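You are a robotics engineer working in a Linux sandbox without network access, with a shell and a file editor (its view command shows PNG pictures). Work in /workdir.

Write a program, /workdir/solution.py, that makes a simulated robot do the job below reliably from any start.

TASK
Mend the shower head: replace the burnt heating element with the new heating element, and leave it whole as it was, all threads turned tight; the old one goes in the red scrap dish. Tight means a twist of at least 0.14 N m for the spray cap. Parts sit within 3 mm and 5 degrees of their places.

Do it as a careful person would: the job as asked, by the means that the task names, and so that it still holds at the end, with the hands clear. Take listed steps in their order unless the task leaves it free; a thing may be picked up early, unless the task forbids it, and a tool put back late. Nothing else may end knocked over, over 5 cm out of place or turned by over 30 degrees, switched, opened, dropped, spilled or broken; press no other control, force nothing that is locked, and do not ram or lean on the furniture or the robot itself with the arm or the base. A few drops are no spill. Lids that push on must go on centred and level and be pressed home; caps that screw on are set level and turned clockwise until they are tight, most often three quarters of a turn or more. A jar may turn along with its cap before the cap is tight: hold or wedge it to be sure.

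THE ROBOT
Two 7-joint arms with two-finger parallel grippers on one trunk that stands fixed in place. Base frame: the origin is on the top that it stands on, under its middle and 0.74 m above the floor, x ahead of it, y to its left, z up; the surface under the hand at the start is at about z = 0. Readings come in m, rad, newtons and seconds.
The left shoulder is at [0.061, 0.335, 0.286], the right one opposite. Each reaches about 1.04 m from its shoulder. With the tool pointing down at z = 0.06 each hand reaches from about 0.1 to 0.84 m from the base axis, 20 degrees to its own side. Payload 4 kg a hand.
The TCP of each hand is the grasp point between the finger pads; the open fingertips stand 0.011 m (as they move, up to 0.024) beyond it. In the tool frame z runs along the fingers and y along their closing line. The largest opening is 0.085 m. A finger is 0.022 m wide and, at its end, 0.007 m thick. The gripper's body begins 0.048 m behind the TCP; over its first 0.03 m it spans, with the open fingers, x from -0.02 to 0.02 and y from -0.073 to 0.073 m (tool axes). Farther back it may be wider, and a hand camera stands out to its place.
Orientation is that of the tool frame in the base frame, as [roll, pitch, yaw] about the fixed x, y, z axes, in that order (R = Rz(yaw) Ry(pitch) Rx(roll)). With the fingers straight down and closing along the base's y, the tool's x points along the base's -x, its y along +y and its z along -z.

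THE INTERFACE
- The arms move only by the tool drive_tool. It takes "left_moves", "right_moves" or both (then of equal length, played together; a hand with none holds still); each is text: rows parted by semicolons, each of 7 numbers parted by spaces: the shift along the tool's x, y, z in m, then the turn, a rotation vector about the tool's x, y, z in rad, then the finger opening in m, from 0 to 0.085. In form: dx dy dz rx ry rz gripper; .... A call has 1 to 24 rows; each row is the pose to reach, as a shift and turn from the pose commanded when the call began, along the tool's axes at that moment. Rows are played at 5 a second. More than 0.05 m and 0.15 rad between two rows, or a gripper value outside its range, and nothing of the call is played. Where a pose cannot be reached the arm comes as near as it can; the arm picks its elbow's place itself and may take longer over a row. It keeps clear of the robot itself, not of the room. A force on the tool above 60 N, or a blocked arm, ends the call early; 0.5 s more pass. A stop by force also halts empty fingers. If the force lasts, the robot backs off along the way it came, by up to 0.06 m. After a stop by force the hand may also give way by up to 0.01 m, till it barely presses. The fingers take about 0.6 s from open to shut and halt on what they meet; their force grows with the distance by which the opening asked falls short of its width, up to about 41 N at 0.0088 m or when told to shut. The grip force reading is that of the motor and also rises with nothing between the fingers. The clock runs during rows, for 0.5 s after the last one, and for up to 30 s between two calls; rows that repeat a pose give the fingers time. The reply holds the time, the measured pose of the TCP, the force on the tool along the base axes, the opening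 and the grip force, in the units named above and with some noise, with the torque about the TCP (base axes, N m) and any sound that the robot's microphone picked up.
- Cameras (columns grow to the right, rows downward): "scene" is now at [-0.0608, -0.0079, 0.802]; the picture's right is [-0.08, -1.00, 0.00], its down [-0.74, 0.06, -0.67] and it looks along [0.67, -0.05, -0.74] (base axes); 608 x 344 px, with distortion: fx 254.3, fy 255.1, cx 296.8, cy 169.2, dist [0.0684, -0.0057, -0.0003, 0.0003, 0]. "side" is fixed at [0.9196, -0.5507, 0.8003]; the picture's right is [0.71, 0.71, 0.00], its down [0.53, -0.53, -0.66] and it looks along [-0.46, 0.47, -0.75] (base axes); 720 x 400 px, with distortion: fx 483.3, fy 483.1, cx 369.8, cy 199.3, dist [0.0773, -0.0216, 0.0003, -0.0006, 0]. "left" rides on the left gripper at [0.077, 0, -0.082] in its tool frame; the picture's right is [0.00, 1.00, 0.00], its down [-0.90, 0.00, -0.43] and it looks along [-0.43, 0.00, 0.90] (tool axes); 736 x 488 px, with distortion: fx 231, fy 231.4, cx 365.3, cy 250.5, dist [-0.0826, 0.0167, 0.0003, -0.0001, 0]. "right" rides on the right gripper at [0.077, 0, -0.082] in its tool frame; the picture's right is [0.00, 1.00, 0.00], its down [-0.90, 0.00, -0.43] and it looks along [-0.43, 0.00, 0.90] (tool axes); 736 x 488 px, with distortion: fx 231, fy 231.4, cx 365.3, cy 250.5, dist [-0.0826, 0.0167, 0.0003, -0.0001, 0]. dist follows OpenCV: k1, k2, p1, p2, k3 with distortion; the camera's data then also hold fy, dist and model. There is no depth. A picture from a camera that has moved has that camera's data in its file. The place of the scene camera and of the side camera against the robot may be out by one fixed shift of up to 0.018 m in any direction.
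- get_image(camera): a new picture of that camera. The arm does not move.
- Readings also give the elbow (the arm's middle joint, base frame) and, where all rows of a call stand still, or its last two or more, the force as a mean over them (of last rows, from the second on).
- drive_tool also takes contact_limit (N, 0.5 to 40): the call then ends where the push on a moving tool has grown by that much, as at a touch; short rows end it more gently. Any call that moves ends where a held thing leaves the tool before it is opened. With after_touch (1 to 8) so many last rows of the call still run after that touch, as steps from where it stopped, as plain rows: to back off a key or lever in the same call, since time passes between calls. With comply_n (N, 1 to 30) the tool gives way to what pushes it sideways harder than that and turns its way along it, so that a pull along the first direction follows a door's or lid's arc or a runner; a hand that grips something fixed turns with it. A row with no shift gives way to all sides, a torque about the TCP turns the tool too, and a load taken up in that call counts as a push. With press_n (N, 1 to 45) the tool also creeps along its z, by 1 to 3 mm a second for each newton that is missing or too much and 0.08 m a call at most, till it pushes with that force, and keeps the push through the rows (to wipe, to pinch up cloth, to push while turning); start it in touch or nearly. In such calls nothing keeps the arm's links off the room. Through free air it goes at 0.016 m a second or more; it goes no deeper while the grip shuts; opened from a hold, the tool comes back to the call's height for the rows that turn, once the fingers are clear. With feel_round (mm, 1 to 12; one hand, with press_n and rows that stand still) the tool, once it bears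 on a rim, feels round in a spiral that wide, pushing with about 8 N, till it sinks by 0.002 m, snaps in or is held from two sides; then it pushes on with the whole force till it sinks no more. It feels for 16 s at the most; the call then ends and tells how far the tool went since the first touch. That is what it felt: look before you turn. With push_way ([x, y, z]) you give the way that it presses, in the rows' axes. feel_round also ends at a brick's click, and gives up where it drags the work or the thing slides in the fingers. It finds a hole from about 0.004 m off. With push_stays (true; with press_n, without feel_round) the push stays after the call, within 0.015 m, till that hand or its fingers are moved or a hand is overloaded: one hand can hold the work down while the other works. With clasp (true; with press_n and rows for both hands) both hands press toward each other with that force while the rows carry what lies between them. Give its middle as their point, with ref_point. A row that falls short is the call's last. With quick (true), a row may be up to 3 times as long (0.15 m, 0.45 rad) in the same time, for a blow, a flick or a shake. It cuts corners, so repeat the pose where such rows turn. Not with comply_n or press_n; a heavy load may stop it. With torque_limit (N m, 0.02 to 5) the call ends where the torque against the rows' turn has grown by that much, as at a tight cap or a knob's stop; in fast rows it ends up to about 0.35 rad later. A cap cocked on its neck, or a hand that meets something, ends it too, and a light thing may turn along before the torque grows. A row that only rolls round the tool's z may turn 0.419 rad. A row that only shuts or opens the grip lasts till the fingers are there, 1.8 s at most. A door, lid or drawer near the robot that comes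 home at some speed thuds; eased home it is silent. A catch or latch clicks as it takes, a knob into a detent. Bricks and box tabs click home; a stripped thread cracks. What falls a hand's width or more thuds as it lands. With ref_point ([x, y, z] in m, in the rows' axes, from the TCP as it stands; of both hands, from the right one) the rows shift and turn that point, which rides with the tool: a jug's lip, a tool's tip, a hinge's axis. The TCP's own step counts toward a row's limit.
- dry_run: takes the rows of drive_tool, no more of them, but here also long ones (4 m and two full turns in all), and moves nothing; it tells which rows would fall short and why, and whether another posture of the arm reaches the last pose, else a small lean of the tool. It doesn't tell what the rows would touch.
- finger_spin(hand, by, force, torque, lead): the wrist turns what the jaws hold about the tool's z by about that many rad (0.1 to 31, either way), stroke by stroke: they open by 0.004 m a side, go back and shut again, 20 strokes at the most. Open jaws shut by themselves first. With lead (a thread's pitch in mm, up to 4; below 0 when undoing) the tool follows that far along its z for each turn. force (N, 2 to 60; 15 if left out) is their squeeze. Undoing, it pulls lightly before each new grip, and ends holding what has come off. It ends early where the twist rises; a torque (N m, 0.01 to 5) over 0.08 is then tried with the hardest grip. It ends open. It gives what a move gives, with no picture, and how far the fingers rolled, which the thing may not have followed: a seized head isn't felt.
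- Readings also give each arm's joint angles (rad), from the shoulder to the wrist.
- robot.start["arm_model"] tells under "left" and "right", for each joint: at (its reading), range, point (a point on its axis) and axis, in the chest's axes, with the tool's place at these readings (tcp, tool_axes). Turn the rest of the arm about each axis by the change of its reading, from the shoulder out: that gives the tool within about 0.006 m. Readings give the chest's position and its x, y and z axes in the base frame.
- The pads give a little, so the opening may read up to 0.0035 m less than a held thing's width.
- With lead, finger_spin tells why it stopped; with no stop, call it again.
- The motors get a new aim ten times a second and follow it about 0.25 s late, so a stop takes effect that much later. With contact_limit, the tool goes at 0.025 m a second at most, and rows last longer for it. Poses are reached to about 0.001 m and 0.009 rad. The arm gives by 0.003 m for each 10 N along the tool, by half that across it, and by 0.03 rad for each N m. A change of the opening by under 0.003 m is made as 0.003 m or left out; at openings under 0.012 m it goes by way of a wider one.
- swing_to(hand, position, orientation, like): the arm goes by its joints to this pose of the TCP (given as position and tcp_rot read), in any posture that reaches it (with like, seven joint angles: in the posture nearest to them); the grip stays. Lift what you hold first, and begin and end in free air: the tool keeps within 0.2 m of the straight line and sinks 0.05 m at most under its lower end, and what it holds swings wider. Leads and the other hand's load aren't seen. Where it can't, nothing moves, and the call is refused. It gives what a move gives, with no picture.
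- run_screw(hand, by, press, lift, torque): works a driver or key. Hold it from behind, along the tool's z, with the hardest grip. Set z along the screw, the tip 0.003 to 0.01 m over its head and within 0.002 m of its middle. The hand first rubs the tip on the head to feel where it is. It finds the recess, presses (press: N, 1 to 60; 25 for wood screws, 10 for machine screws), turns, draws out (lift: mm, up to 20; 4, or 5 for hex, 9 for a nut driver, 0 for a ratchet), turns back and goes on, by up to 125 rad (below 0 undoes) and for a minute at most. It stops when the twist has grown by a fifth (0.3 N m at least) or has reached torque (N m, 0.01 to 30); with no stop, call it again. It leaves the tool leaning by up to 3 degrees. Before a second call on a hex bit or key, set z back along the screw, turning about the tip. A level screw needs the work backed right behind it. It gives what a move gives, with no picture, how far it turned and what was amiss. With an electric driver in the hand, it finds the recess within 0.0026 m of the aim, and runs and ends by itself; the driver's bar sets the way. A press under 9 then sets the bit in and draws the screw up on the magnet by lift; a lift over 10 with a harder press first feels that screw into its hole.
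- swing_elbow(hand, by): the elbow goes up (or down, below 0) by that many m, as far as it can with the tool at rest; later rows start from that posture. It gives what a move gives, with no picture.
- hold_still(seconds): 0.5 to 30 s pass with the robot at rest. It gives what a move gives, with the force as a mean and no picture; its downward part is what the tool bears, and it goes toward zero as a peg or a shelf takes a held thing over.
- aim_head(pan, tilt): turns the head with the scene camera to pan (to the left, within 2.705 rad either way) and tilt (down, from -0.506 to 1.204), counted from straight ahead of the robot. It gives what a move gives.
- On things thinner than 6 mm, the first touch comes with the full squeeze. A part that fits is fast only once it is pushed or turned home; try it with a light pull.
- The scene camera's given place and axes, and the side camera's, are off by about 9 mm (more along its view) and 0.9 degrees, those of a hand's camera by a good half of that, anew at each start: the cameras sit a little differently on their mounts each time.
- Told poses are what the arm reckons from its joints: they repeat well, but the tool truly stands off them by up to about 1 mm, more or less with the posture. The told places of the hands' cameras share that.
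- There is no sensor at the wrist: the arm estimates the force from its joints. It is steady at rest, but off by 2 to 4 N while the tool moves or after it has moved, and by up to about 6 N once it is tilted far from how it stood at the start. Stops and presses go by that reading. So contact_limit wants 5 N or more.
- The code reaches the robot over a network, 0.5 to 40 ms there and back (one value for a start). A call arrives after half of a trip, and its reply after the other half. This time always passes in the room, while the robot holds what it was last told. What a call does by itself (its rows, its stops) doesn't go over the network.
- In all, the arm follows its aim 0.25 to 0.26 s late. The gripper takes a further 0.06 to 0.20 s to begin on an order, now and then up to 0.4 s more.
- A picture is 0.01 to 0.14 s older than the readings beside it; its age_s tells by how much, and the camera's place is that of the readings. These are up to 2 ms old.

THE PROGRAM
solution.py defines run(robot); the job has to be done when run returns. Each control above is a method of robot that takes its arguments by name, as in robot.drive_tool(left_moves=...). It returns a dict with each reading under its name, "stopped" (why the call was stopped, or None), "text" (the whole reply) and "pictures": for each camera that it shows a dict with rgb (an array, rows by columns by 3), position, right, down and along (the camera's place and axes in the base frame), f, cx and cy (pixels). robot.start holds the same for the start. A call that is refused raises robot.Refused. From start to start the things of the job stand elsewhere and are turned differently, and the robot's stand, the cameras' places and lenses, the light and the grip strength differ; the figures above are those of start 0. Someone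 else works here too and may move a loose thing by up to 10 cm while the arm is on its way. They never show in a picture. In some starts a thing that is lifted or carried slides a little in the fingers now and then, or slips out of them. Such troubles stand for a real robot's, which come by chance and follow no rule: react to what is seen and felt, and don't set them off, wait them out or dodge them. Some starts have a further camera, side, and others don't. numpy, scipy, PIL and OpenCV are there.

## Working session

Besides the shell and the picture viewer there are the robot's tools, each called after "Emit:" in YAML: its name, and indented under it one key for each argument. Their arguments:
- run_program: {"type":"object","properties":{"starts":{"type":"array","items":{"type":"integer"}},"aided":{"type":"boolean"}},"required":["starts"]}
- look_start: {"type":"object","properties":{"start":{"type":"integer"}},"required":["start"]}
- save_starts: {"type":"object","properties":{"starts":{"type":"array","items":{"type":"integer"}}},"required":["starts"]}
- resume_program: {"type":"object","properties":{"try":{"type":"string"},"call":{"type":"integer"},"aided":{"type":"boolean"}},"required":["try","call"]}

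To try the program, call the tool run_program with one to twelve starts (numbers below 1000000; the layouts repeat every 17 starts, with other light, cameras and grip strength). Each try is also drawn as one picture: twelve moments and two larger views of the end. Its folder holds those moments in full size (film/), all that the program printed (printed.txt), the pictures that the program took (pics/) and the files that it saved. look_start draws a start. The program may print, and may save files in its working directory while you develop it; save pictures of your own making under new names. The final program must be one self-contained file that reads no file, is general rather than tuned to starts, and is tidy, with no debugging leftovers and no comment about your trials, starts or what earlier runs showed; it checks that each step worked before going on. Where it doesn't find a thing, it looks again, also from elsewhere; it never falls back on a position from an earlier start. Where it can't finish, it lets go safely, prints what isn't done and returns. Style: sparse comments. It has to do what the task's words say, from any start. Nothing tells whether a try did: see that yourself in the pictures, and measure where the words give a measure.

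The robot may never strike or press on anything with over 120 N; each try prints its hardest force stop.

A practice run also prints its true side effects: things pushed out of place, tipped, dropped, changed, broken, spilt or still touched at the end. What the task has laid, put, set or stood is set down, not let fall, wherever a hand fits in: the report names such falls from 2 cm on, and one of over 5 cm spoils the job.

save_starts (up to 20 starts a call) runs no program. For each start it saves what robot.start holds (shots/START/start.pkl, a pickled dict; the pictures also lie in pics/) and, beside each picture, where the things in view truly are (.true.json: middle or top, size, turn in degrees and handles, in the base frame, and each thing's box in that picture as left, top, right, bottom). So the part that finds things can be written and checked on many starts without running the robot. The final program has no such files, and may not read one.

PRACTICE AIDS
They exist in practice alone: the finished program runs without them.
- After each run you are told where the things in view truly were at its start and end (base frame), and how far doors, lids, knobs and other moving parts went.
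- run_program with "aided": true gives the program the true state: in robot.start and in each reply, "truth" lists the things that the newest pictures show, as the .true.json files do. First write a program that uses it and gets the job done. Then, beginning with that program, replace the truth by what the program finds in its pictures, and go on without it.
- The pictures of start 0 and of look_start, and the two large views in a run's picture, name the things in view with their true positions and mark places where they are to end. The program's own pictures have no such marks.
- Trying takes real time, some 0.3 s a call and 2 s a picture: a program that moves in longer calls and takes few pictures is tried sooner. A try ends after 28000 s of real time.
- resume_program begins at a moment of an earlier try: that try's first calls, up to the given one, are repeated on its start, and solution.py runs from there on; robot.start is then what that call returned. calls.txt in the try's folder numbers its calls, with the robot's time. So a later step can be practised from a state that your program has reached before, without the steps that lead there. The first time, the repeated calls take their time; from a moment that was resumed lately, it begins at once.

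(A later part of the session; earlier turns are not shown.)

View /workdir/v/a.png

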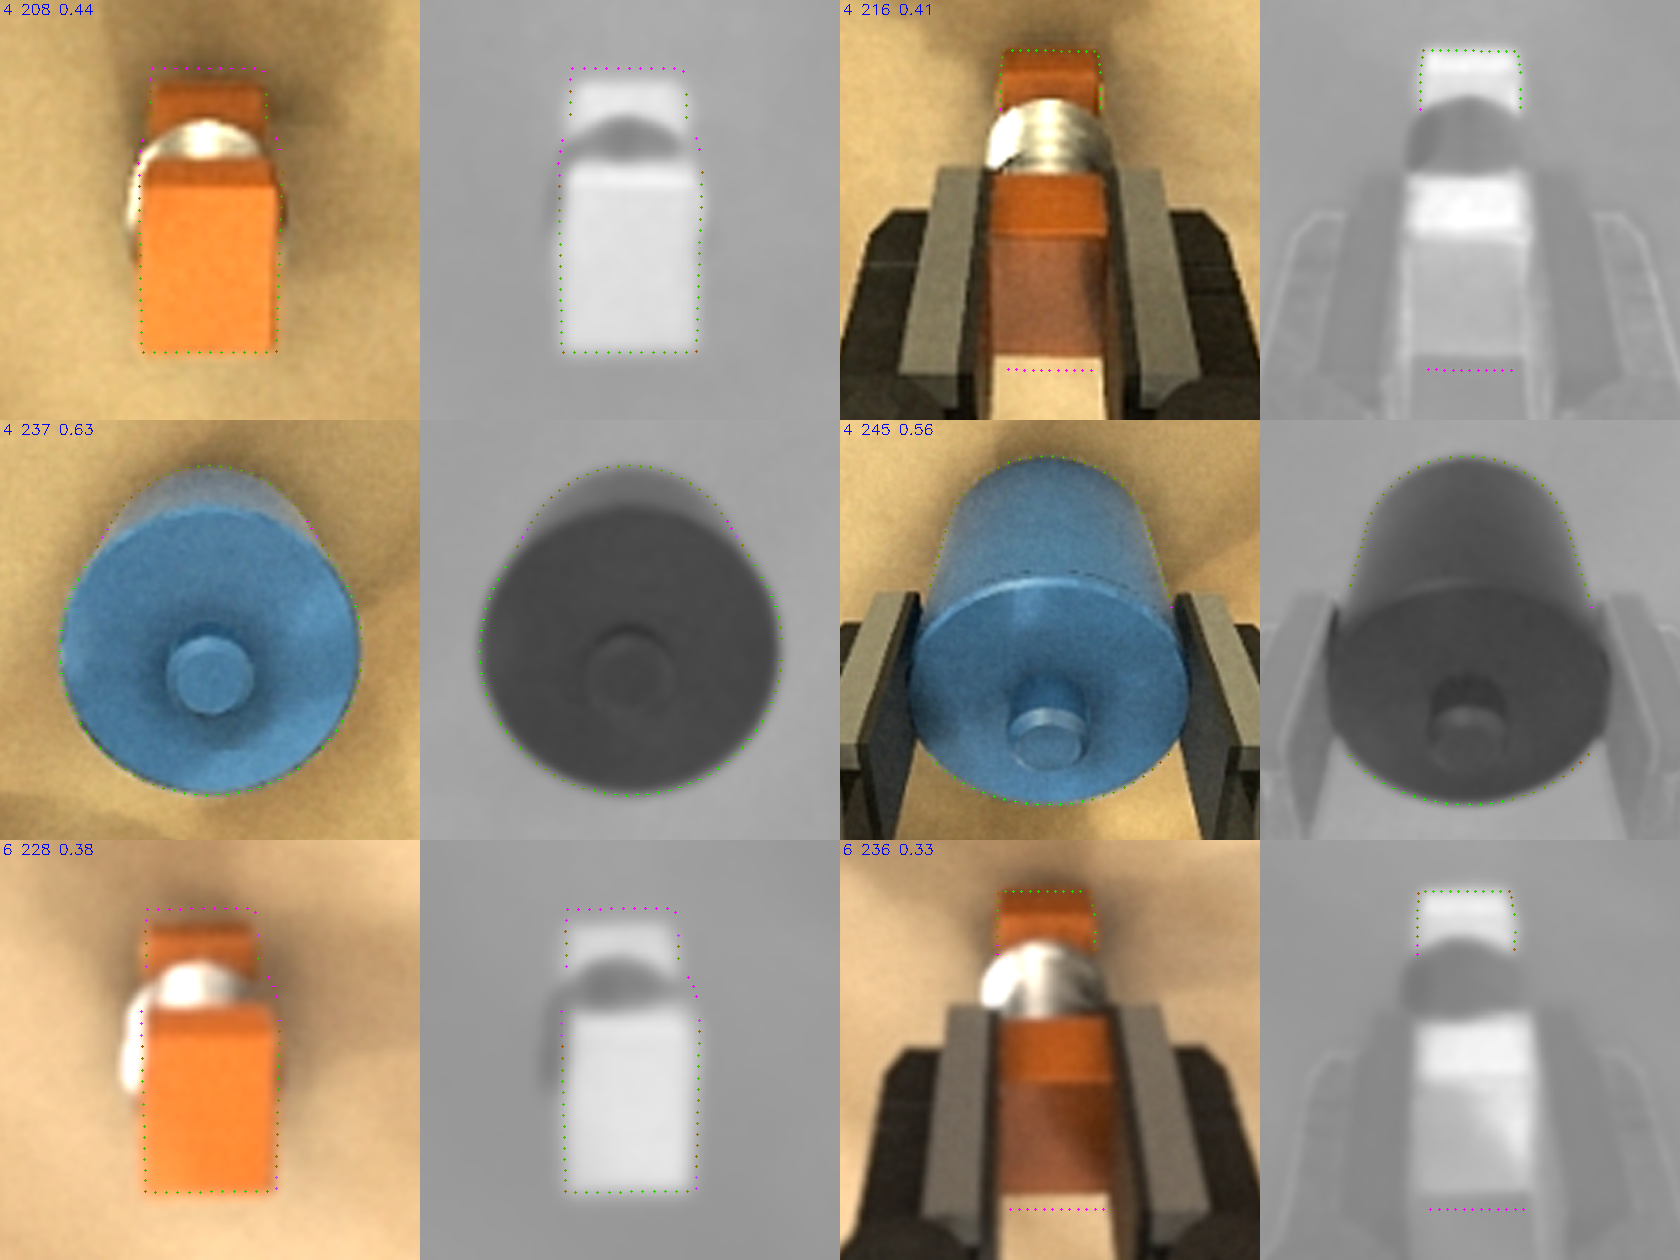

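```bash
cd /workdir/dev && ls -la . src && wc -l src/*.py && cat src/a_geom.py src/b_chain.py
```

```text
.:
total 224
drwxr-xr-x 4 agent agent 4096 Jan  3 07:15 .
drwxr-xr-x 9 agent agent 4096 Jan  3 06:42 ..
-rw-r--r-- 1 agent agent  783 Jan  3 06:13 aid.py
-rw-r--r-- 1 agent agent 4671 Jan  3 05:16 base.py
-rw-r--r-- 1 agent agent 1467 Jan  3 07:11 cal.py
-rw-r--r-- 1 agent agent 3033 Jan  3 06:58 dbg.py
-rw-r--r-- 1 agent agent  740 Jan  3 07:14 draw.py
-rw-r--r-- 1 agent agent 1080 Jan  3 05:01 e1.py
-rw-r--r-- 1 agent agent 1071 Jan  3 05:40 e10.py
-rw-r--r-- 1 agent agent 1042 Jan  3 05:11 e2.py
-rw-r--r-- 1 agent agent  822 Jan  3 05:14 e3.py
-rw-r--r-- 1 agent agent  955 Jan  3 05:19 e4.py
-rw-r--r-- 1 agent agent  333 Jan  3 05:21 e5.py
-rw-r--r-- 1 agent agent  939 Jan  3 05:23 e6.py
-rw-r--r-- 1 agent agent 1644 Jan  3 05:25 e7.py
-rw-r--r-- 1 agent agent 1190 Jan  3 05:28 e8.py
-rw-r--r-- 1 agent agent 1108 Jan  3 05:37 e9.py
-rw-r--r-- 1 agent agent  552 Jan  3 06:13 ed.py
-rw-r--r-- 1 agent agent 1640 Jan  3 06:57 events.py
-rw-r--r-- 1 agent agent  510 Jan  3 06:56 forces.py
-rw-r--r-- 1 agent agent 1108 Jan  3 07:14 g1.txt
-rw-r--r-- 1 agent agent  229 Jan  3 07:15 g2.txt
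-rw-r--r-- 1 agent agent 2400 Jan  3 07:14 geo.py
-rw-r--r-- 1 agent agent  292 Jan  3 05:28 h7.py
-rw-r--r-- 1 agent agent 1623 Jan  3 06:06 lg.py
-rwxr-xr-x 1 agent agent  285 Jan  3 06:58 mk.sh
-rw-r--r-- 1 agent agent 4861 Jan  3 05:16 model.py
-rw-r--r-- 1 agent agent 1234 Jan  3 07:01 off.py
-rw-r--r-- 1 agent agent  948 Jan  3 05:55 s1.py
drwxr-xr-x 2 agent agent 4096 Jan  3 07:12 src
drwxr-xr-x 2 agent agent 4096 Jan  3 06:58 src_028
-rw-r--r-- 1 agent agent  917 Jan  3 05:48 t1.py
-rw-r--r-- 1 agent agent  307 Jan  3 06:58 t10.py
-rw-r--r-- 1 agent agent  477 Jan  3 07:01 t11.py
-rw-r--r-- 1 agent agent  462 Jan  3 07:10 t12.py
-rw-r--r-- 1 agent agent 2150 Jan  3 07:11 t13.py
-rw-r--r-- 1 agent agent 1084 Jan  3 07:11 t14.py
-rw-r--r-- 1 agent agent  176 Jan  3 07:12 t15.py
-rw-r--r-- 1 agent agent  909 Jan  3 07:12 t16.py
-rw-r--r-- 1 agent agent  379 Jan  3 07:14 t17.py
-rw-r--r-- 1 agent agent  415 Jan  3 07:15 t18.py
-rw-r--r-- 1 agent agent  465 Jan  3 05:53 t2.py
-rw-r--r-- 1 agent agent 1205 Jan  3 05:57 t3.py
-rw-r--r-- 1 agent agent 1808 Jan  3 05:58 t4.py
-rw-r--r-- 1 agent agent  177 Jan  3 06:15 t5.py
-rw-r--r-- 1 agent agent  693 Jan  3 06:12 t6.py
-rw-r--r-- 1 agent agent  587 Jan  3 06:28 t7.py
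-rw-r--r-- 1 agent agent  241 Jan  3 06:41 t8.py
-rw-r--r-- 1 agent agent  735 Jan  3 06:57 t9.py
-rw-r--r-- 1 agent agent 1249 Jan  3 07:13 util.py
-rw-r--r-- 1 agent agent 2455 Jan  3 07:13 vt.py
-rw-r--r-- 1 agent agent 7898 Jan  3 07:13 x.py

src:
total 84
drwxr-xr-x 2 agent agent  4096 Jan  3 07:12 .
drwxr-xr-x 4 agent agent  4096 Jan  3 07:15 ..
-rw-r--r-- 1 agent agent  1937 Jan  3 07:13 a_geom.py
-rw-r--r-- 1 agent agent  6107 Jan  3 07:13 b_chain.py
-rw-r--r-- 1 agent agent  6696 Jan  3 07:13 c_view.py
-rw-r--r-- 1 agent agent  6434 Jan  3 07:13 cz_match.py
-rw-r--r-- 1 agent agent  3628 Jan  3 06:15 d_space.py
-rw-r--r-- 1 agent agent 13817 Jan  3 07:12 e_arm.py
-rw-r--r-- 1 agent agent  7867 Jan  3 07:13 f_things.py
-rw-r--r-- 1 agent agent 19928 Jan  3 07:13 h_job.py
   68 src/a_geom.py
  103 src/b_chain.py
  116 src/c_view.py
  116 src/cz_match.py
   67 src/d_space.py
  266 src/e_arm.py
  171 src/f_things.py
  397 src/h_job.py
 1304 total
"""Replaces the burnt heating element of a shower head with two arms."""
from functools import cached_property, partial
from itertools import product

import cv2
import numpy as np
from scipy import ndimage
from scipy.optimize import least_squares
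from scipy.sparse.csgraph import dijkstra
from scipy.spatial.distance import cdist
from scipy.spatial.transform import Rotation

PI = np.pi
UP = np.array([0.0, 0.0, 1.0])
norm = np.linalg.norm


class Trouble(Exception):
    """A step did not work."""


def wrap(angle, period=2 * PI):
    return (angle + period / 2) % period - period / 2


def around(count):
    return np.arange(count) * 2 * PI / count


def heading(angle):
    return np.stack([np.cos(angle), np.sin(angle), np.zeros_like(angle, float)], -1)


def azimuth(vector):
    return np.arctan2(vector[..., 1], vector[..., 0])


def at_height(point, z):
    return np.array([point[0], point[1], z])


def turn(vector):
    return Rotation.from_rotvec(vector).as_matrix()


def turn_vector(rotation):
    return Rotation.from_matrix(rotation).as_rotvec()


def downward(yaw, lean=0.0, toward=0.0):
    """Fingers down, camera side at `yaw`, the wrist leaning to the azimuth `toward`."""
    level = np.column_stack([heading(yaw), heading(yaw - PI / 2), -UP])
    return turn(lean * heading(toward + PI / 2)) @ level




class Pose:
    def __init__(self, position, rotation, cost=0.0, swivel=0.0):
        self.position, self.rotation, self.cost, self.swivel = position, rotation, cost, swivel

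    def raised(self, rise, back=0.0, out=0.0):
        """Higher up, back from the camera's side and drawn out along the fingers."""
        shift = rise * UP - back * heading(azimuth(self.rotation[..., 0])) - out * self.rotation[..., 2]
        return Pose(self.position + shift, self.rotation, self.cost, self.swivel)

    def moved(self, motion):
        return Pose(self.position + motion[:3], turn(motion[3:]) @ self.rotation)
class Chain:
    """Kinematics of one arm, for many postures at once."""

    def __init__(self, start, side):
        model = start['arm_model'][side]
        chest, origin = np.array(start['chest axes']), np.array(start['chest position'])
        self.at, self.limits = np.array(model['at']), np.array(model['range'])
        self.points = model['point'] @ chest + origin
        self.axes = model['axis'] @ chest
        self.tcp = model['tcp'] @ chest + origin
        self.tool = turn(turn_vector((model['tool_axes'] @ chest).T))
        tcp, self.straight, points, axes = (v[0] for v in self.forward(np.zeros((1, 7))))
        self.shoulder = at_height(points[0], points[1, 2])
        self.signs = np.sign(axes.sum(1))
        self.lengths = np.diff([*points[1::2, 2], tcp[2]])
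        self.offsets = np.diff(points[[0, 2, 5], 1])

    def forward(self, joints):
        rotation, shift = np.tile(np.eye(3), (len(joints), 1, 1)), 0
        points, axes = [], []
        for point, axis, angle in zip(self.points, self.axes, (joints - self.at).T):
            points.append(rotation @ point + shift)
            axes.append(rotation @ axis)
            rotation = rotation @ turn(np.outer(angle, axis))
            shift = points[-1] - rotation @ point
        return rotation @ self.tcp + shift, rotation @ self.tool, np.stack(points, 1), np.stack(axes, 1)

    def inverse(self, position, rotation, swivel):
        """Elbow-up postures with the upper arm rolled by `swivel`; NaN where there is none."""
        (upper, fore, hand), (side, back) = self.lengths, self.offsets
        wrist = position - hand * rotation[:, :, 2] - self.shoulder
        cos, sin = np.cos(swivel), np.sin(swivel)
        rest = (wrist ** 2).sum(1) - upper ** 2 - fore ** 2 - side ** 2 - back ** 2 - 2 * side * back * cos
        bend = rest / (2 * fore * np.hypot(upper, side * sin))
        elbow = np.arccos(bend.clip(-1, 1)) + np.arctan2(side * sin, upper)
        out = fore * np.sin(elbow)
        across = side + out * sin + back * cos
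        ahead = np.sqrt(((wrist[:, :2] ** 2).sum(1) - across ** 2).clip(0))
        pitch = np.arctan2(ahead, wrist[:, 2]) - np.arctan2(out * cos - back * sin, upper + fore * np.cos(elbow))
        first = np.column_stack([azimuth(wrist) - np.arctan2(across, ahead), pitch, swivel])
        forearm = Rotation.from_euler('ZYZ', first).as_matrix() @ turn(np.outer(elbow, [0, 1, 0]))
        m = forearm.transpose(0, 2, 1) @ rotation @ self.straight.T
        last = [azimuth(m[:, :, 2]), np.arccos(m[:, 2, 2].clip(-1, 1)), np.arctan2(m[:, 2, 1], -m[:, 2, 0])]
        joints = wrap(np.column_stack([first, elbow, *last]) * self.signs)
        joints[(abs(bend) > 1) | (ahead == 0)] = np.nan
        return joints

    def rolled(self, joints, step, count):
        """The postures that the drive passes while it turns the tool about the vertical."""
        path = [joints]
        for _ in range(count):
            tcp, _, points, axes = (v[0] for v in self.forward(path[-1][None]))
            jacobian = np.hstack([np.cross(axes, tcp - points), axes]).T
            path.append(path[-1] + np.linalg.pinv(jacobian)[:, 5] * step)

    def slack(self, joints):
        """Angle to the nearest joint limit, stretched elbow or straight wrist."""
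        free = np.minimum(joints - self.limits[:, 0], self.limits[:, 1] - joints).min(1)
        return np.nan_to_num(np.min([free, 1.4 - joints[:, 1], joints[:, 3] - 0.3, joints[:, 5] - 0.2], 0), nan=-1)

    def spheres(self, joints, on_tool):
        """Centres and radii of spheres that cover the arm, from its post to the tool."""
        tcp, rotation, points, axes = self.forward(joints)
        shoulder, elbow, wrist = points[:, 1], points[:, 3], points[:, 5]
        links = [(np.broadcast_to(at_height(self.shoulder, z), tcp.shape), 0.05) for z in (0.03, 0.08, 0.13, 0.18, 0.23)]
        bulge = 0.028 * np.sign(self.offsets[0]) * axes[:, 1]
        links += [(shoulder - 0.6 * bulge, 0.05)]
        links += [(shoulder + k * (elbow - shoulder) + bulge, 0.048) for k in np.linspace(0, 0.24, 5)]
        links += [(shoulder + k * (elbow - shoulder), 0.055) for k in np.linspace(0.34, 0.87, 5)]
        links += [(elbow + k * axes[:, 3], 0.052) for k in (-0.026, 0.026)]
        links += [(elbow + k * (wrist - elbow), 0.05) for k in (0.2, 0.4, 0.6, 0.8)]
        links += [(wrist + k * axes[:, 5], 0.043) for k in (-0.02, 0.02)]
        hand = tcp[:, None] + on_tool[:, :3] @ rotation.transpose(0, 2, 1)
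        centres = np.concatenate([np.stack([c for c, _ in links], 1), hand], 1)
        return centres, np.r_[[r for _, r in links], on_tool[:, 3]]


SHOULDER, UPPER_ARM, ELBOW, HAND = 6, 11, 16, 24  # where these groups of spheres begin


def fingertip(opening):
    return np.interp(opening, [0, 0.044, 0.07, 0.085], [0.0245, 0.022, 0.017, 0.011])


def hand_spheres(opening):
    """Spheres in the tool frame; the last four are the fingers."""
    spheres = [(0, 0, z, 0.044) for z in (-0.26, -0.22, -0.18, -0.14, -0.1)]
    spheres += [(0.085, y, -0.097, 0.022) for y in (-0.04, -0.013, 0.013, 0.04)] + [(0.05, 0, -0.135, 0.03)]
    half, tip = opening / 2, fingertip(opening)
    jaw = [(0.03 + 0.56 * half, -0.06, 0.024), (0.016 + half, tip - 0.052, 0.02),
           (0.003 + half, tip - 0.028, 0.012), (0.002 + half, tip - 0.009, 0.011)]
    return np.array(spheres + [(0, side * y, z, r) for y, z, r in jaw for side in (-1, 1)])


def gripper_solids(opening):
    """What a hand's camera sees of its own gripper, in the tool frame."""
    half, tip = opening / 2, fingertip(opening)
    sections = [box((-x, x), ys, [z]) for x, ys, z in (
        (0.011, (half, half + 0.007), tip), (0.0135, (half, half + 0.013), tip - 0.014), (0.0135, (half, half + 0.016), tip - 0.036),
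        (0.019, (half + 0.002, half + 0.028), tip - 0.046), (0.02, (0, 0.04 + 0.5 * half), -0.075))]
    pieces = [np.r_[a, b] * [1, side, 1] for a, b in zip(sections, sections[1:]) for side in (-1, 1)]
    return [Solid(points) for points in pieces + [box((-0.02, 0.025), (-0.03, 0.03), (-0.058, -0.08))]]
```

```bash
cd /workdir/dev && cat src/c_view.py src/cz_match.py src/d_space.py
```

```text
class View:
    """A picture with the pose of its camera, and the spheres and solids that block its sight."""

    def __init__(self, picture, spheres, solids):
        self.rgb = picture['rgb'].astype(np.float32)
        red, green, blue = np.log(cv2.GaussianBlur(self.rgb, (0, 0), 1) + 4).transpose(2, 0, 1)
        self.warmth, self.green, self.light = red - blue, green - (red + blue) / 2, (red + green + blue) / 3
        self.red = red - green
        self.spheres, self.solids = spheres, solids
        self.told = np.array(picture['position']), turn(turn_vector(np.column_stack([picture[k] for k in ('right', 'down', 'along')])))
        self.position, self.axes = self.told
        self.focal = np.array([picture['f'], picture.get('fy', picture['f'])])
        self.centre = np.array([picture['cx'], picture['cy']])
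        self.dist = np.array(picture.get('dist', [0] * 5), float)
        self.size = np.array(self.rgb.shape[1::-1])

    def mount(self, error):
        """Corrects the told pose by a shift and a turn in the camera's own axes."""
        position, axes = self.told
        self.position, self.axes = position + axes @ error[:3], axes @ turn(error[3:])
        return self

    def project(self, points):
        """Pixels of points, and whether they lie in the picture."""
        local = (points - self.position) @ self.axes
        depth = np.maximum(local[..., 2], 1e-3)
        x, y = (local[..., 0] / depth).clip(-3, 3), (local[..., 1] / depth).clip(-3, 3)
        k1, k2, p1, p2, k3 = self.dist
        r2 = x * x + y * y
        gain = 1 + r2 * (k1 + r2 * (k2 + r2 * k3)) + 2 * p1 * y + 2 * p2 * x
        pixels = np.stack([x * gain + p2 * r2, y * gain + p1 * r2], -1) * self.focal + self.centre
        inside = (depth > 0.01) & (r2 < 6) & (pixels >= 0).all(-1) & (pixels <= self.size - 1).all(-1)
        return pixels, inside

    def on_plane(self, pixels, position, rotation):
        """Where the rays of pixels meet the x-y plane of a frame, in that frame."""
        flat = cv2.undistortPoints(((pixels - self.centre) / self.focal)[:, None], np.eye(3), self.dist)[:, 0]
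        rays = np.column_stack([flat, np.ones(len(flat))]) @ self.axes.T @ rotation
        eye = (self.position - position) @ rotation
        return (eye - rays * eye[2] / np.minimum(rays[:, 2:], -1e-3))[:, :2]

    @cached_property
    def dots(self):
        """Pixels of small spots that are darker than all that is round them."""
        grey = np.log(self.rgb.mean(2) + 4)
        fine = cv2.GaussianBlur(grey, (0, 0), 0.9)
        depth = cv2.GaussianBlur(grey, (0, 0), 2.2) - fine
        lone = cv2.erode(fine, cv2.circle(np.zeros((7, 7), np.uint8), (3, 3), 3, 1)) - fine > 0.05
        rows, columns = np.argwhere((lone & (depth == cv2.dilate(depth, np.ones((5, 5)))))[1:-1, 1:-1]).T + 1
        before, after = (np.array([depth[rows, columns + k], depth[rows + k, columns]]) for k in (-1, 1))
        return np.r_[([columns, rows] + (before - after) / (before + after - 2 * depth[rows, columns] - 1e-9) / 2).T, [[0, 0]]]

    def sample(self, image, points):
        pixels, inside = self.project(points)
        return ndimage.map_coordinates(np.asarray(image, np.float32), [pixels[..., 1], pixels[..., 0]], order=1) * inside

    def sees(self, points):
        """Whether points are in the picture and not behind an arm or its load."""
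        rays = points.reshape(-1, 3) - self.position
        length = norm(rays, axis=1, keepdims=True)
        centres = self.spheres[0] - self.position
        along = rays / length @ centres.T
        hidden = (along > 0) & (along < length) & ((centres ** 2).sum(1) - along ** 2 < self.spheres[1] ** 2)
        return (self.sample(self.clear, points) > 0.99) & ~hidden.any(1).reshape(points.shape[:-1])

    @cached_property
    def clear(self):
        clear = np.ones(self.light.shape, np.uint8)
        for solid in self.solids:
            cv2.fillConvexPoly(clear, solid.contour(self)[1].round().astype(np.int32), 0)
        return cv2.erode(clear, np.ones((3, 3))).astype(np.float32)

    def learn_table(self, points):
        """Takes the table's warmth and brightness from points that mostly lie on it."""
        points = points[self.sample((self.warmth > 0.25) & (abs(self.green - 0.05) < 0.1), points) > 0.99]
        known = len(points) > 10
        self.wood = np.median(self.sample(self.warmth, points)) if known else 0.45
        self.lit = np.median(self.sample(self.light, points)) if known else np.median(self.light)
        return self

    def mask(self, colour):
        warmth, green, light = self.warmth - self.wood, self.green, self.light - self.lit
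        pale = (self.warmth < 0.55 * self.wood) & (abs(green) < 0.13)
        return {'red': lambda: (green < -0.2) & (warmth > 0),
                'green': lambda: (green > 0.22) & (warmth < 0),
                'white': lambda: pale & (light > -0.35) & (warmth > -0.48),
                'grey': lambda: (warmth < -0.28) & (warmth > -0.9) & (abs(green) < 0.13) & (light > -0.7),
                'blue': lambda: (warmth < -0.85) & (green < 0.22),
                'orange': lambda: (warmth > 0.5) & (green > -0.2) & (self.red > 0.3),
                'black': lambda: (warmth < -0.15) & (light < -0.55),
                'wood': lambda: (self.warmth > 0.68 * self.wood) & (warmth < 0.22) & (abs(green - 0.05) < 0.1),
                'backdrop': lambda: (self.warmth > 0.68 * self.wood) | (green > 0.13)}[colour]()

    def spots(self, colour, radius, near, within):
        """How well each place at the height of `near` fits a round patch of a colour."""
        cell = max(radius / 8, 0.002)
        grid = plane(near, within + 2 * radius, cell)
        patch = self.sample(self.mask(colour), grid)
        patch[patch > 0] *= self.sees(grid[patch > 0])
        r = norm(plane(np.zeros(3), 2 * radius, cell), axis=2) / radius
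        inner, outer = r < 1, (r > 1.5) & (r < 1.9)
        score = cv2.filter2D(patch, -1, inner / inner.sum() - outer / outer.sum())
        return grid, ndimage.gaussian_filter(score, 2) * (norm(grid - near, axis=2) < within)


def plane(centre, reach, cell):
    steps = cell * np.arange(-int(reach / cell), int(reach / cell) + 1)
    return centre + np.stack(np.meshgrid(steps, steps, [0], indexing='ij'), -1)[:, :, 0]


def patches(views, colour, radius, near, within):
    """Places of round patches of a colour with their scores, the best first."""
    grids, scores = zip(*[view.spots(colour, radius, near, within) for view in views])
    score = np.max(scores, 0)
    peaks = (score == ndimage.maximum_filter(score, 9)) & (score > 0.08)
    return sorted(zip(grids[0][peaks], score[peaks]), key=lambda patch: -patch[1])


HOLE_RINGS = np.array([0.029, 0.037, 0.045])
SHIFTS, SPIN = 0.01 * np.eye(6)[:3], 0.3 * np.eye(6)[5:]


class Solid:
    """A convex piece of a thing; in `channel` it exceeds its surroundings by about `contrast`."""

    def __init__(self, points, channel=None, contrast=0.0, flat=False):
        self.points, self.channel, self.contrast, self.flat = np.array(points), channel, contrast, flat

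    def moved(self, position, rotation=np.eye(3), shown=True):
        return Solid(position + self.points @ rotation.T, self.channel if shown else None, self.contrast, self.flat)

    def contour(self, view):
        """Corners of its outline in space and in the picture, with the sides that start there."""
        pixels = view.project(self.points)[0]
        order = cv2.convexHull(pixels.astype(np.float32), returnPoints=False)[:, 0]
        return self.points[order], pixels[order], pixels[np.roll(order, -1)] - pixels[order]

    def covers(self, view, pixels, margin):
        _, corners, sides = self.contour(view)
        normals = sides[:, ::-1] * [1, -1] / (norm(sides, axis=1, keepdims=True) + 1e-9)
        return (pixels @ normals.T - (corners * normals).sum(1)).max(-1) < margin * (len(corners) > 2)


def cylinder(radius, *heights):
    return np.concatenate([radius * heading(around(48)) + z * UP for z in heights])


def box(xs, ys, zs):
    return np.array(list(product(xs, ys, zs)))


def visible_edges(view, solids):
    """Points along the outlines that show, their normals in the picture, and their solids."""
    found = []
    depth = [norm(solid.points.mean(0) - view.position) for solid in solids]
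    for solid, own in zip(solids, depth):
        if solid.channel:
            corners, _, sides = solid.contour(view)
            lengths = norm(sides, axis=1) + 1e-9
            along = np.linspace(0, lengths.sum(), int(min(lengths.sum() / 2, 90)) + 2)[1:-1]
            share, side = np.modf(np.interp(along, np.r_[0, lengths.cumsum()], np.arange(len(sides) + 1)))
            side = side.astype(int)
            points = corners[side] + share[:, None] * (np.roll(corners, -1, 0) - corners)[side]
            pixels, shown = view.project(points)[0], view.sees(points)
            for other, distance in zip(solids, depth):
                if other is not solid and not other.flat and (distance < own or other.channel == solid.channel):
                    shown &= ~other.covers(view, pixels, 1)
            found.append((points[shown], (sides[:, ::-1] * [1, -1] / lengths[:, None])[side[shown]], solid))
    return found


def edge_marks(view, points, normals, solid, reach):
    """For each quarter pixel across an outline, how clearly an edge of the right kind lies there."""
    pixels = view.project(points)[0][:, None] + normals[:, None] * np.arange(-reach - 5, reach + 6)[:, None] / 4
    profile = ndimage.map_coordinates(getattr(view, solid.channel), [pixels[..., 1], pixels[..., 0]], order=1, mode='nearest')
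    step = ndimage.gaussian_filter1d(profile[:, :-10] - profile[:, 10:], 2) / solid.contrast
    return (step == ndimage.maximum_filter1d(step, 9)) * np.tanh((step - 0.2).clip(0))


def match_outline(view, solids, pose, freedoms, rounds=(1, 0.3, 0.1), bias=0.01):
    """The pose at which the outline best meets the picture's edges, and the share that does.

    Each row of `freedoms` is the largest shift and turn to try.
    """
    steps = np.stack(np.meshgrid(*[np.linspace(-1, 1, 13)] * len(freedoms)), -1).reshape(-1, len(freedoms))
    total, share = 0, 0
    for scale in rounds:
        edges = [edge for edge in visible_edges(view, [s.moved(pose.position, pose.rotation) for s in solids]) if len(edge[0])]
        if sum(len(edge[0]) for edge in edges) < 12:
            return pose, 0
        points, normals = (np.concatenate([edge[k] for edge in edges]) for k in (0, 1))
        nudged = points + 0.01 * (freedoms[:, None, :3] + np.cross(freedoms[:, None, 3:], points - pose.position))
        rates = 400 * scale * ((view.project(nudged)[0] - view.project(points)[0]) * normals).sum(2)
        reach, blur = int(abs(rates).sum(0).max()) + 12, max(3.5, 0.06 * norm(rates, axis=0).max())
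        marks = np.concatenate([edge_marks(view, *edge, reach) for edge in edges])
        marks = (2.5 * blur * ndimage.gaussian_filter1d(marks, blur)).clip(0, 1)
        shares = marks[np.arange(len(points)), (steps @ rates + reach + 0.5).astype(int)].sum(1) / (len(points) + 10)
        best = (shares - bias * norm(total + scale * steps, axis=1) ** 2).argmax()
        total, share = total + scale * steps[best], shares[best]
        pose = pose.moved(scale * steps[best] @ freedoms)
    return pose, share


def match_any_yaw(view, solids, place, yaws, freedoms):
    rough = max((match_outline(view, solids, Pose(place, turn(yaw * UP)), freedoms, [1]) for yaw in yaws), key=lambda found: found[1])
    return match_outline(view, solids, rough[0], freedoms, [0.5, 0.25, 0.1])


def ring_misses(view, dots, face):
    """How far dots lie from the nearest ring of holes in the cap's face."""
    radii = norm(view.on_plane(dots, face.position, face.rotation), axis=1)
    return radii - HOLE_RINGS[abs(radii[:, None] - HOLE_RINGS).argmin(1)]


def match_holes(view, face, freedoms):
    """The pose of the cap's face, from a rough one, and the dots that are its holes."""
    radii = norm(plane(np.zeros(3), 0.05, 0.001), axis=2) - HOLE_RINGS[1]
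    pattern = np.cos(2 * PI * radii / 0.008) * (abs(radii) < 0.012)
    votes = []
    for z in np.arange(-3, 4) * 0.005:
        flat = view.on_plane(view.dots, face.position + z * face.rotation[:, 2], face.rotation)
        _, most, _, (y, x) = cv2.minMaxLoc(cv2.filter2D(np.histogram2d(*1000 * flat.T, np.arange(-180.5, 181))[0], -1, pattern))
        votes.append((most, (x - 180) / 1000, (y - 180) / 1000, z))
    face = Pose(face.position + face.rotation @ max(votes)[1:], face.rotation)
    for tolerance in (0.0025, 0.002, 0.001):
        holes = view.dots[abs(ring_misses(view, view.dots, face)) < tolerance]
        if len(holes) > 12:
            fit = least_squares(lambda x: 1000 * ring_misses(view, holes, face.moved(x @ freedoms)),
                                np.zeros(len(freedoms)), loss='soft_l1', f_scale=0.2)
            face = face.moved(fit.x @ freedoms)
    misses = abs(ring_misses(view, view.dots, face))
    return face, view.dots[(misses < 0.0008) & ((misses < 0.0008).sum() > 0.7 * (misses < 0.004).sum())]
class Space:
    """The room round the robot. What no camera has looked through counts as taken."""

    CELL, ORIGIN, SHAPE = 0.015, np.array([-0.6, -1.2, 0.0]), (122, 161, 44)
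    CEILING, OVERHANG, LOW = 0.48, 0.38, 0.045

    def __init__(self):
        self.grid = self.ORIGIN + self.CELL * np.moveaxis(np.indices(self.SHAPE), 0, -1)
        self.ground = self.grid[:, :, 0]
        self.taken = self.grid[..., 2] <= self.CEILING
        self.wood, self.plain = np.zeros((2, *self.SHAPE[:2]))
        self.things = []
        self.refresh()

    def refresh(self):
        level = int(self.OVERHANG / self.CELL)
        self.taken[..., level:] = np.logical_and.accumulate(self.taken[..., level:], 2)
        labels, _ = ndimage.label(self.taken)
        self.taken &= np.isin(labels, labels[..., :3]) | large_parts(self.taken, 400)
        self.field = self.CELL * (ndimage.distance_transform_edt(~self.taken) - ndimage.distance_transform_edt(self.taken))

    def carve(self, view, doubt, shower):
        """Frees what lies in front of table, floor, flat things and shower, less `doubt` pixels."""
        backdrop = view.mask('backdrop').astype(np.uint8)
        outline = [at_height(shower, z) + r * heading(around(16)) for r, z in ((0.135, 0.02), (0.075, 0.11))]
        pixels, inside = view.project(np.concatenate(outline))
        if inside.any():
            cv2.fillConvexPoly(backdrop, cv2.convexHull(pixels[inside].astype(np.int32)), 1)
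        backdrop = large_parts(cv2.morphologyEx(backdrop, cv2.MORPH_CLOSE, np.ones((3, 3))), 2500)
        backdrop = cv2.distanceTransform(backdrop.astype(np.uint8), cv2.DIST_L2, 3) > doubt
        self.taken[self.taken] = view.sample(backdrop, self.grid[self.taken]) < 0.5
        # The table's grain runs one way, while the floor is speckled.
        speckle = view.sample(cv2.blur(np.sqrt(abs(cv2.cornerMinEigenVal(view.light, 5))), (5, 5)), self.ground)
        wood = view.sample(view.mask('wood'), self.ground) > 0.99
        if wood.any():
            self.wood += wood
            self.plain += wood & (speckle < np.sqrt(np.percentile(speckle[wood], [10, 80]).prod()).clip(0.011, 0.016))

    def table(self):
        """For each ground cell, the distances to the table's edge and to whatever lies on it."""
        plain = ndimage.binary_opening(self.plain > 0.55 * self.wood, iterations=2)
        labels, _ = ndimage.label(plain)
        near = np.min([norm(self.ground - at_height(t.position, 0), axis=2) for t in self.things], 0) < 0.2
        cells = np.argwhere(plain & np.isin(labels, labels[near]) & large_parts(plain, 100))
        top = np.zeros(plain.shape, np.uint8)
        if len(cells):
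            cv2.fillConvexPoly(top, cv2.convexHull(cells[:, ::-1].astype(np.int32)), 1)
        return [self.CELL * ndimage.distance_transform_edt(m) for m in (top, self.wood > 0)]

    def distance(self, points, touch):
        cells = np.moveaxis((points - self.ORIGIN) / self.CELL, -1, 0)
        gap = ndimage.map_coordinates(self.field, cells, order=1, mode='nearest')
        if not touch:
            gap = np.minimum(gap, points[..., 2])
        for thing in self.things:
            if thing not in touch:
                for top, radius in thing.pillars():
                    aside, above = norm(points[..., :2] - top[:2], axis=-1) - radius, points[..., 2] - top[2]
                    gap = np.minimum(gap, np.hypot(aside.clip(0), above.clip(0)) + np.maximum(aside, above).clip(None, 0))
        return gap


def large_parts(mask, least):
    labels, _ = ndimage.label(mask)
    return (np.bincount(labels.ravel()) >= least)[labels] & (labels > 0)
```

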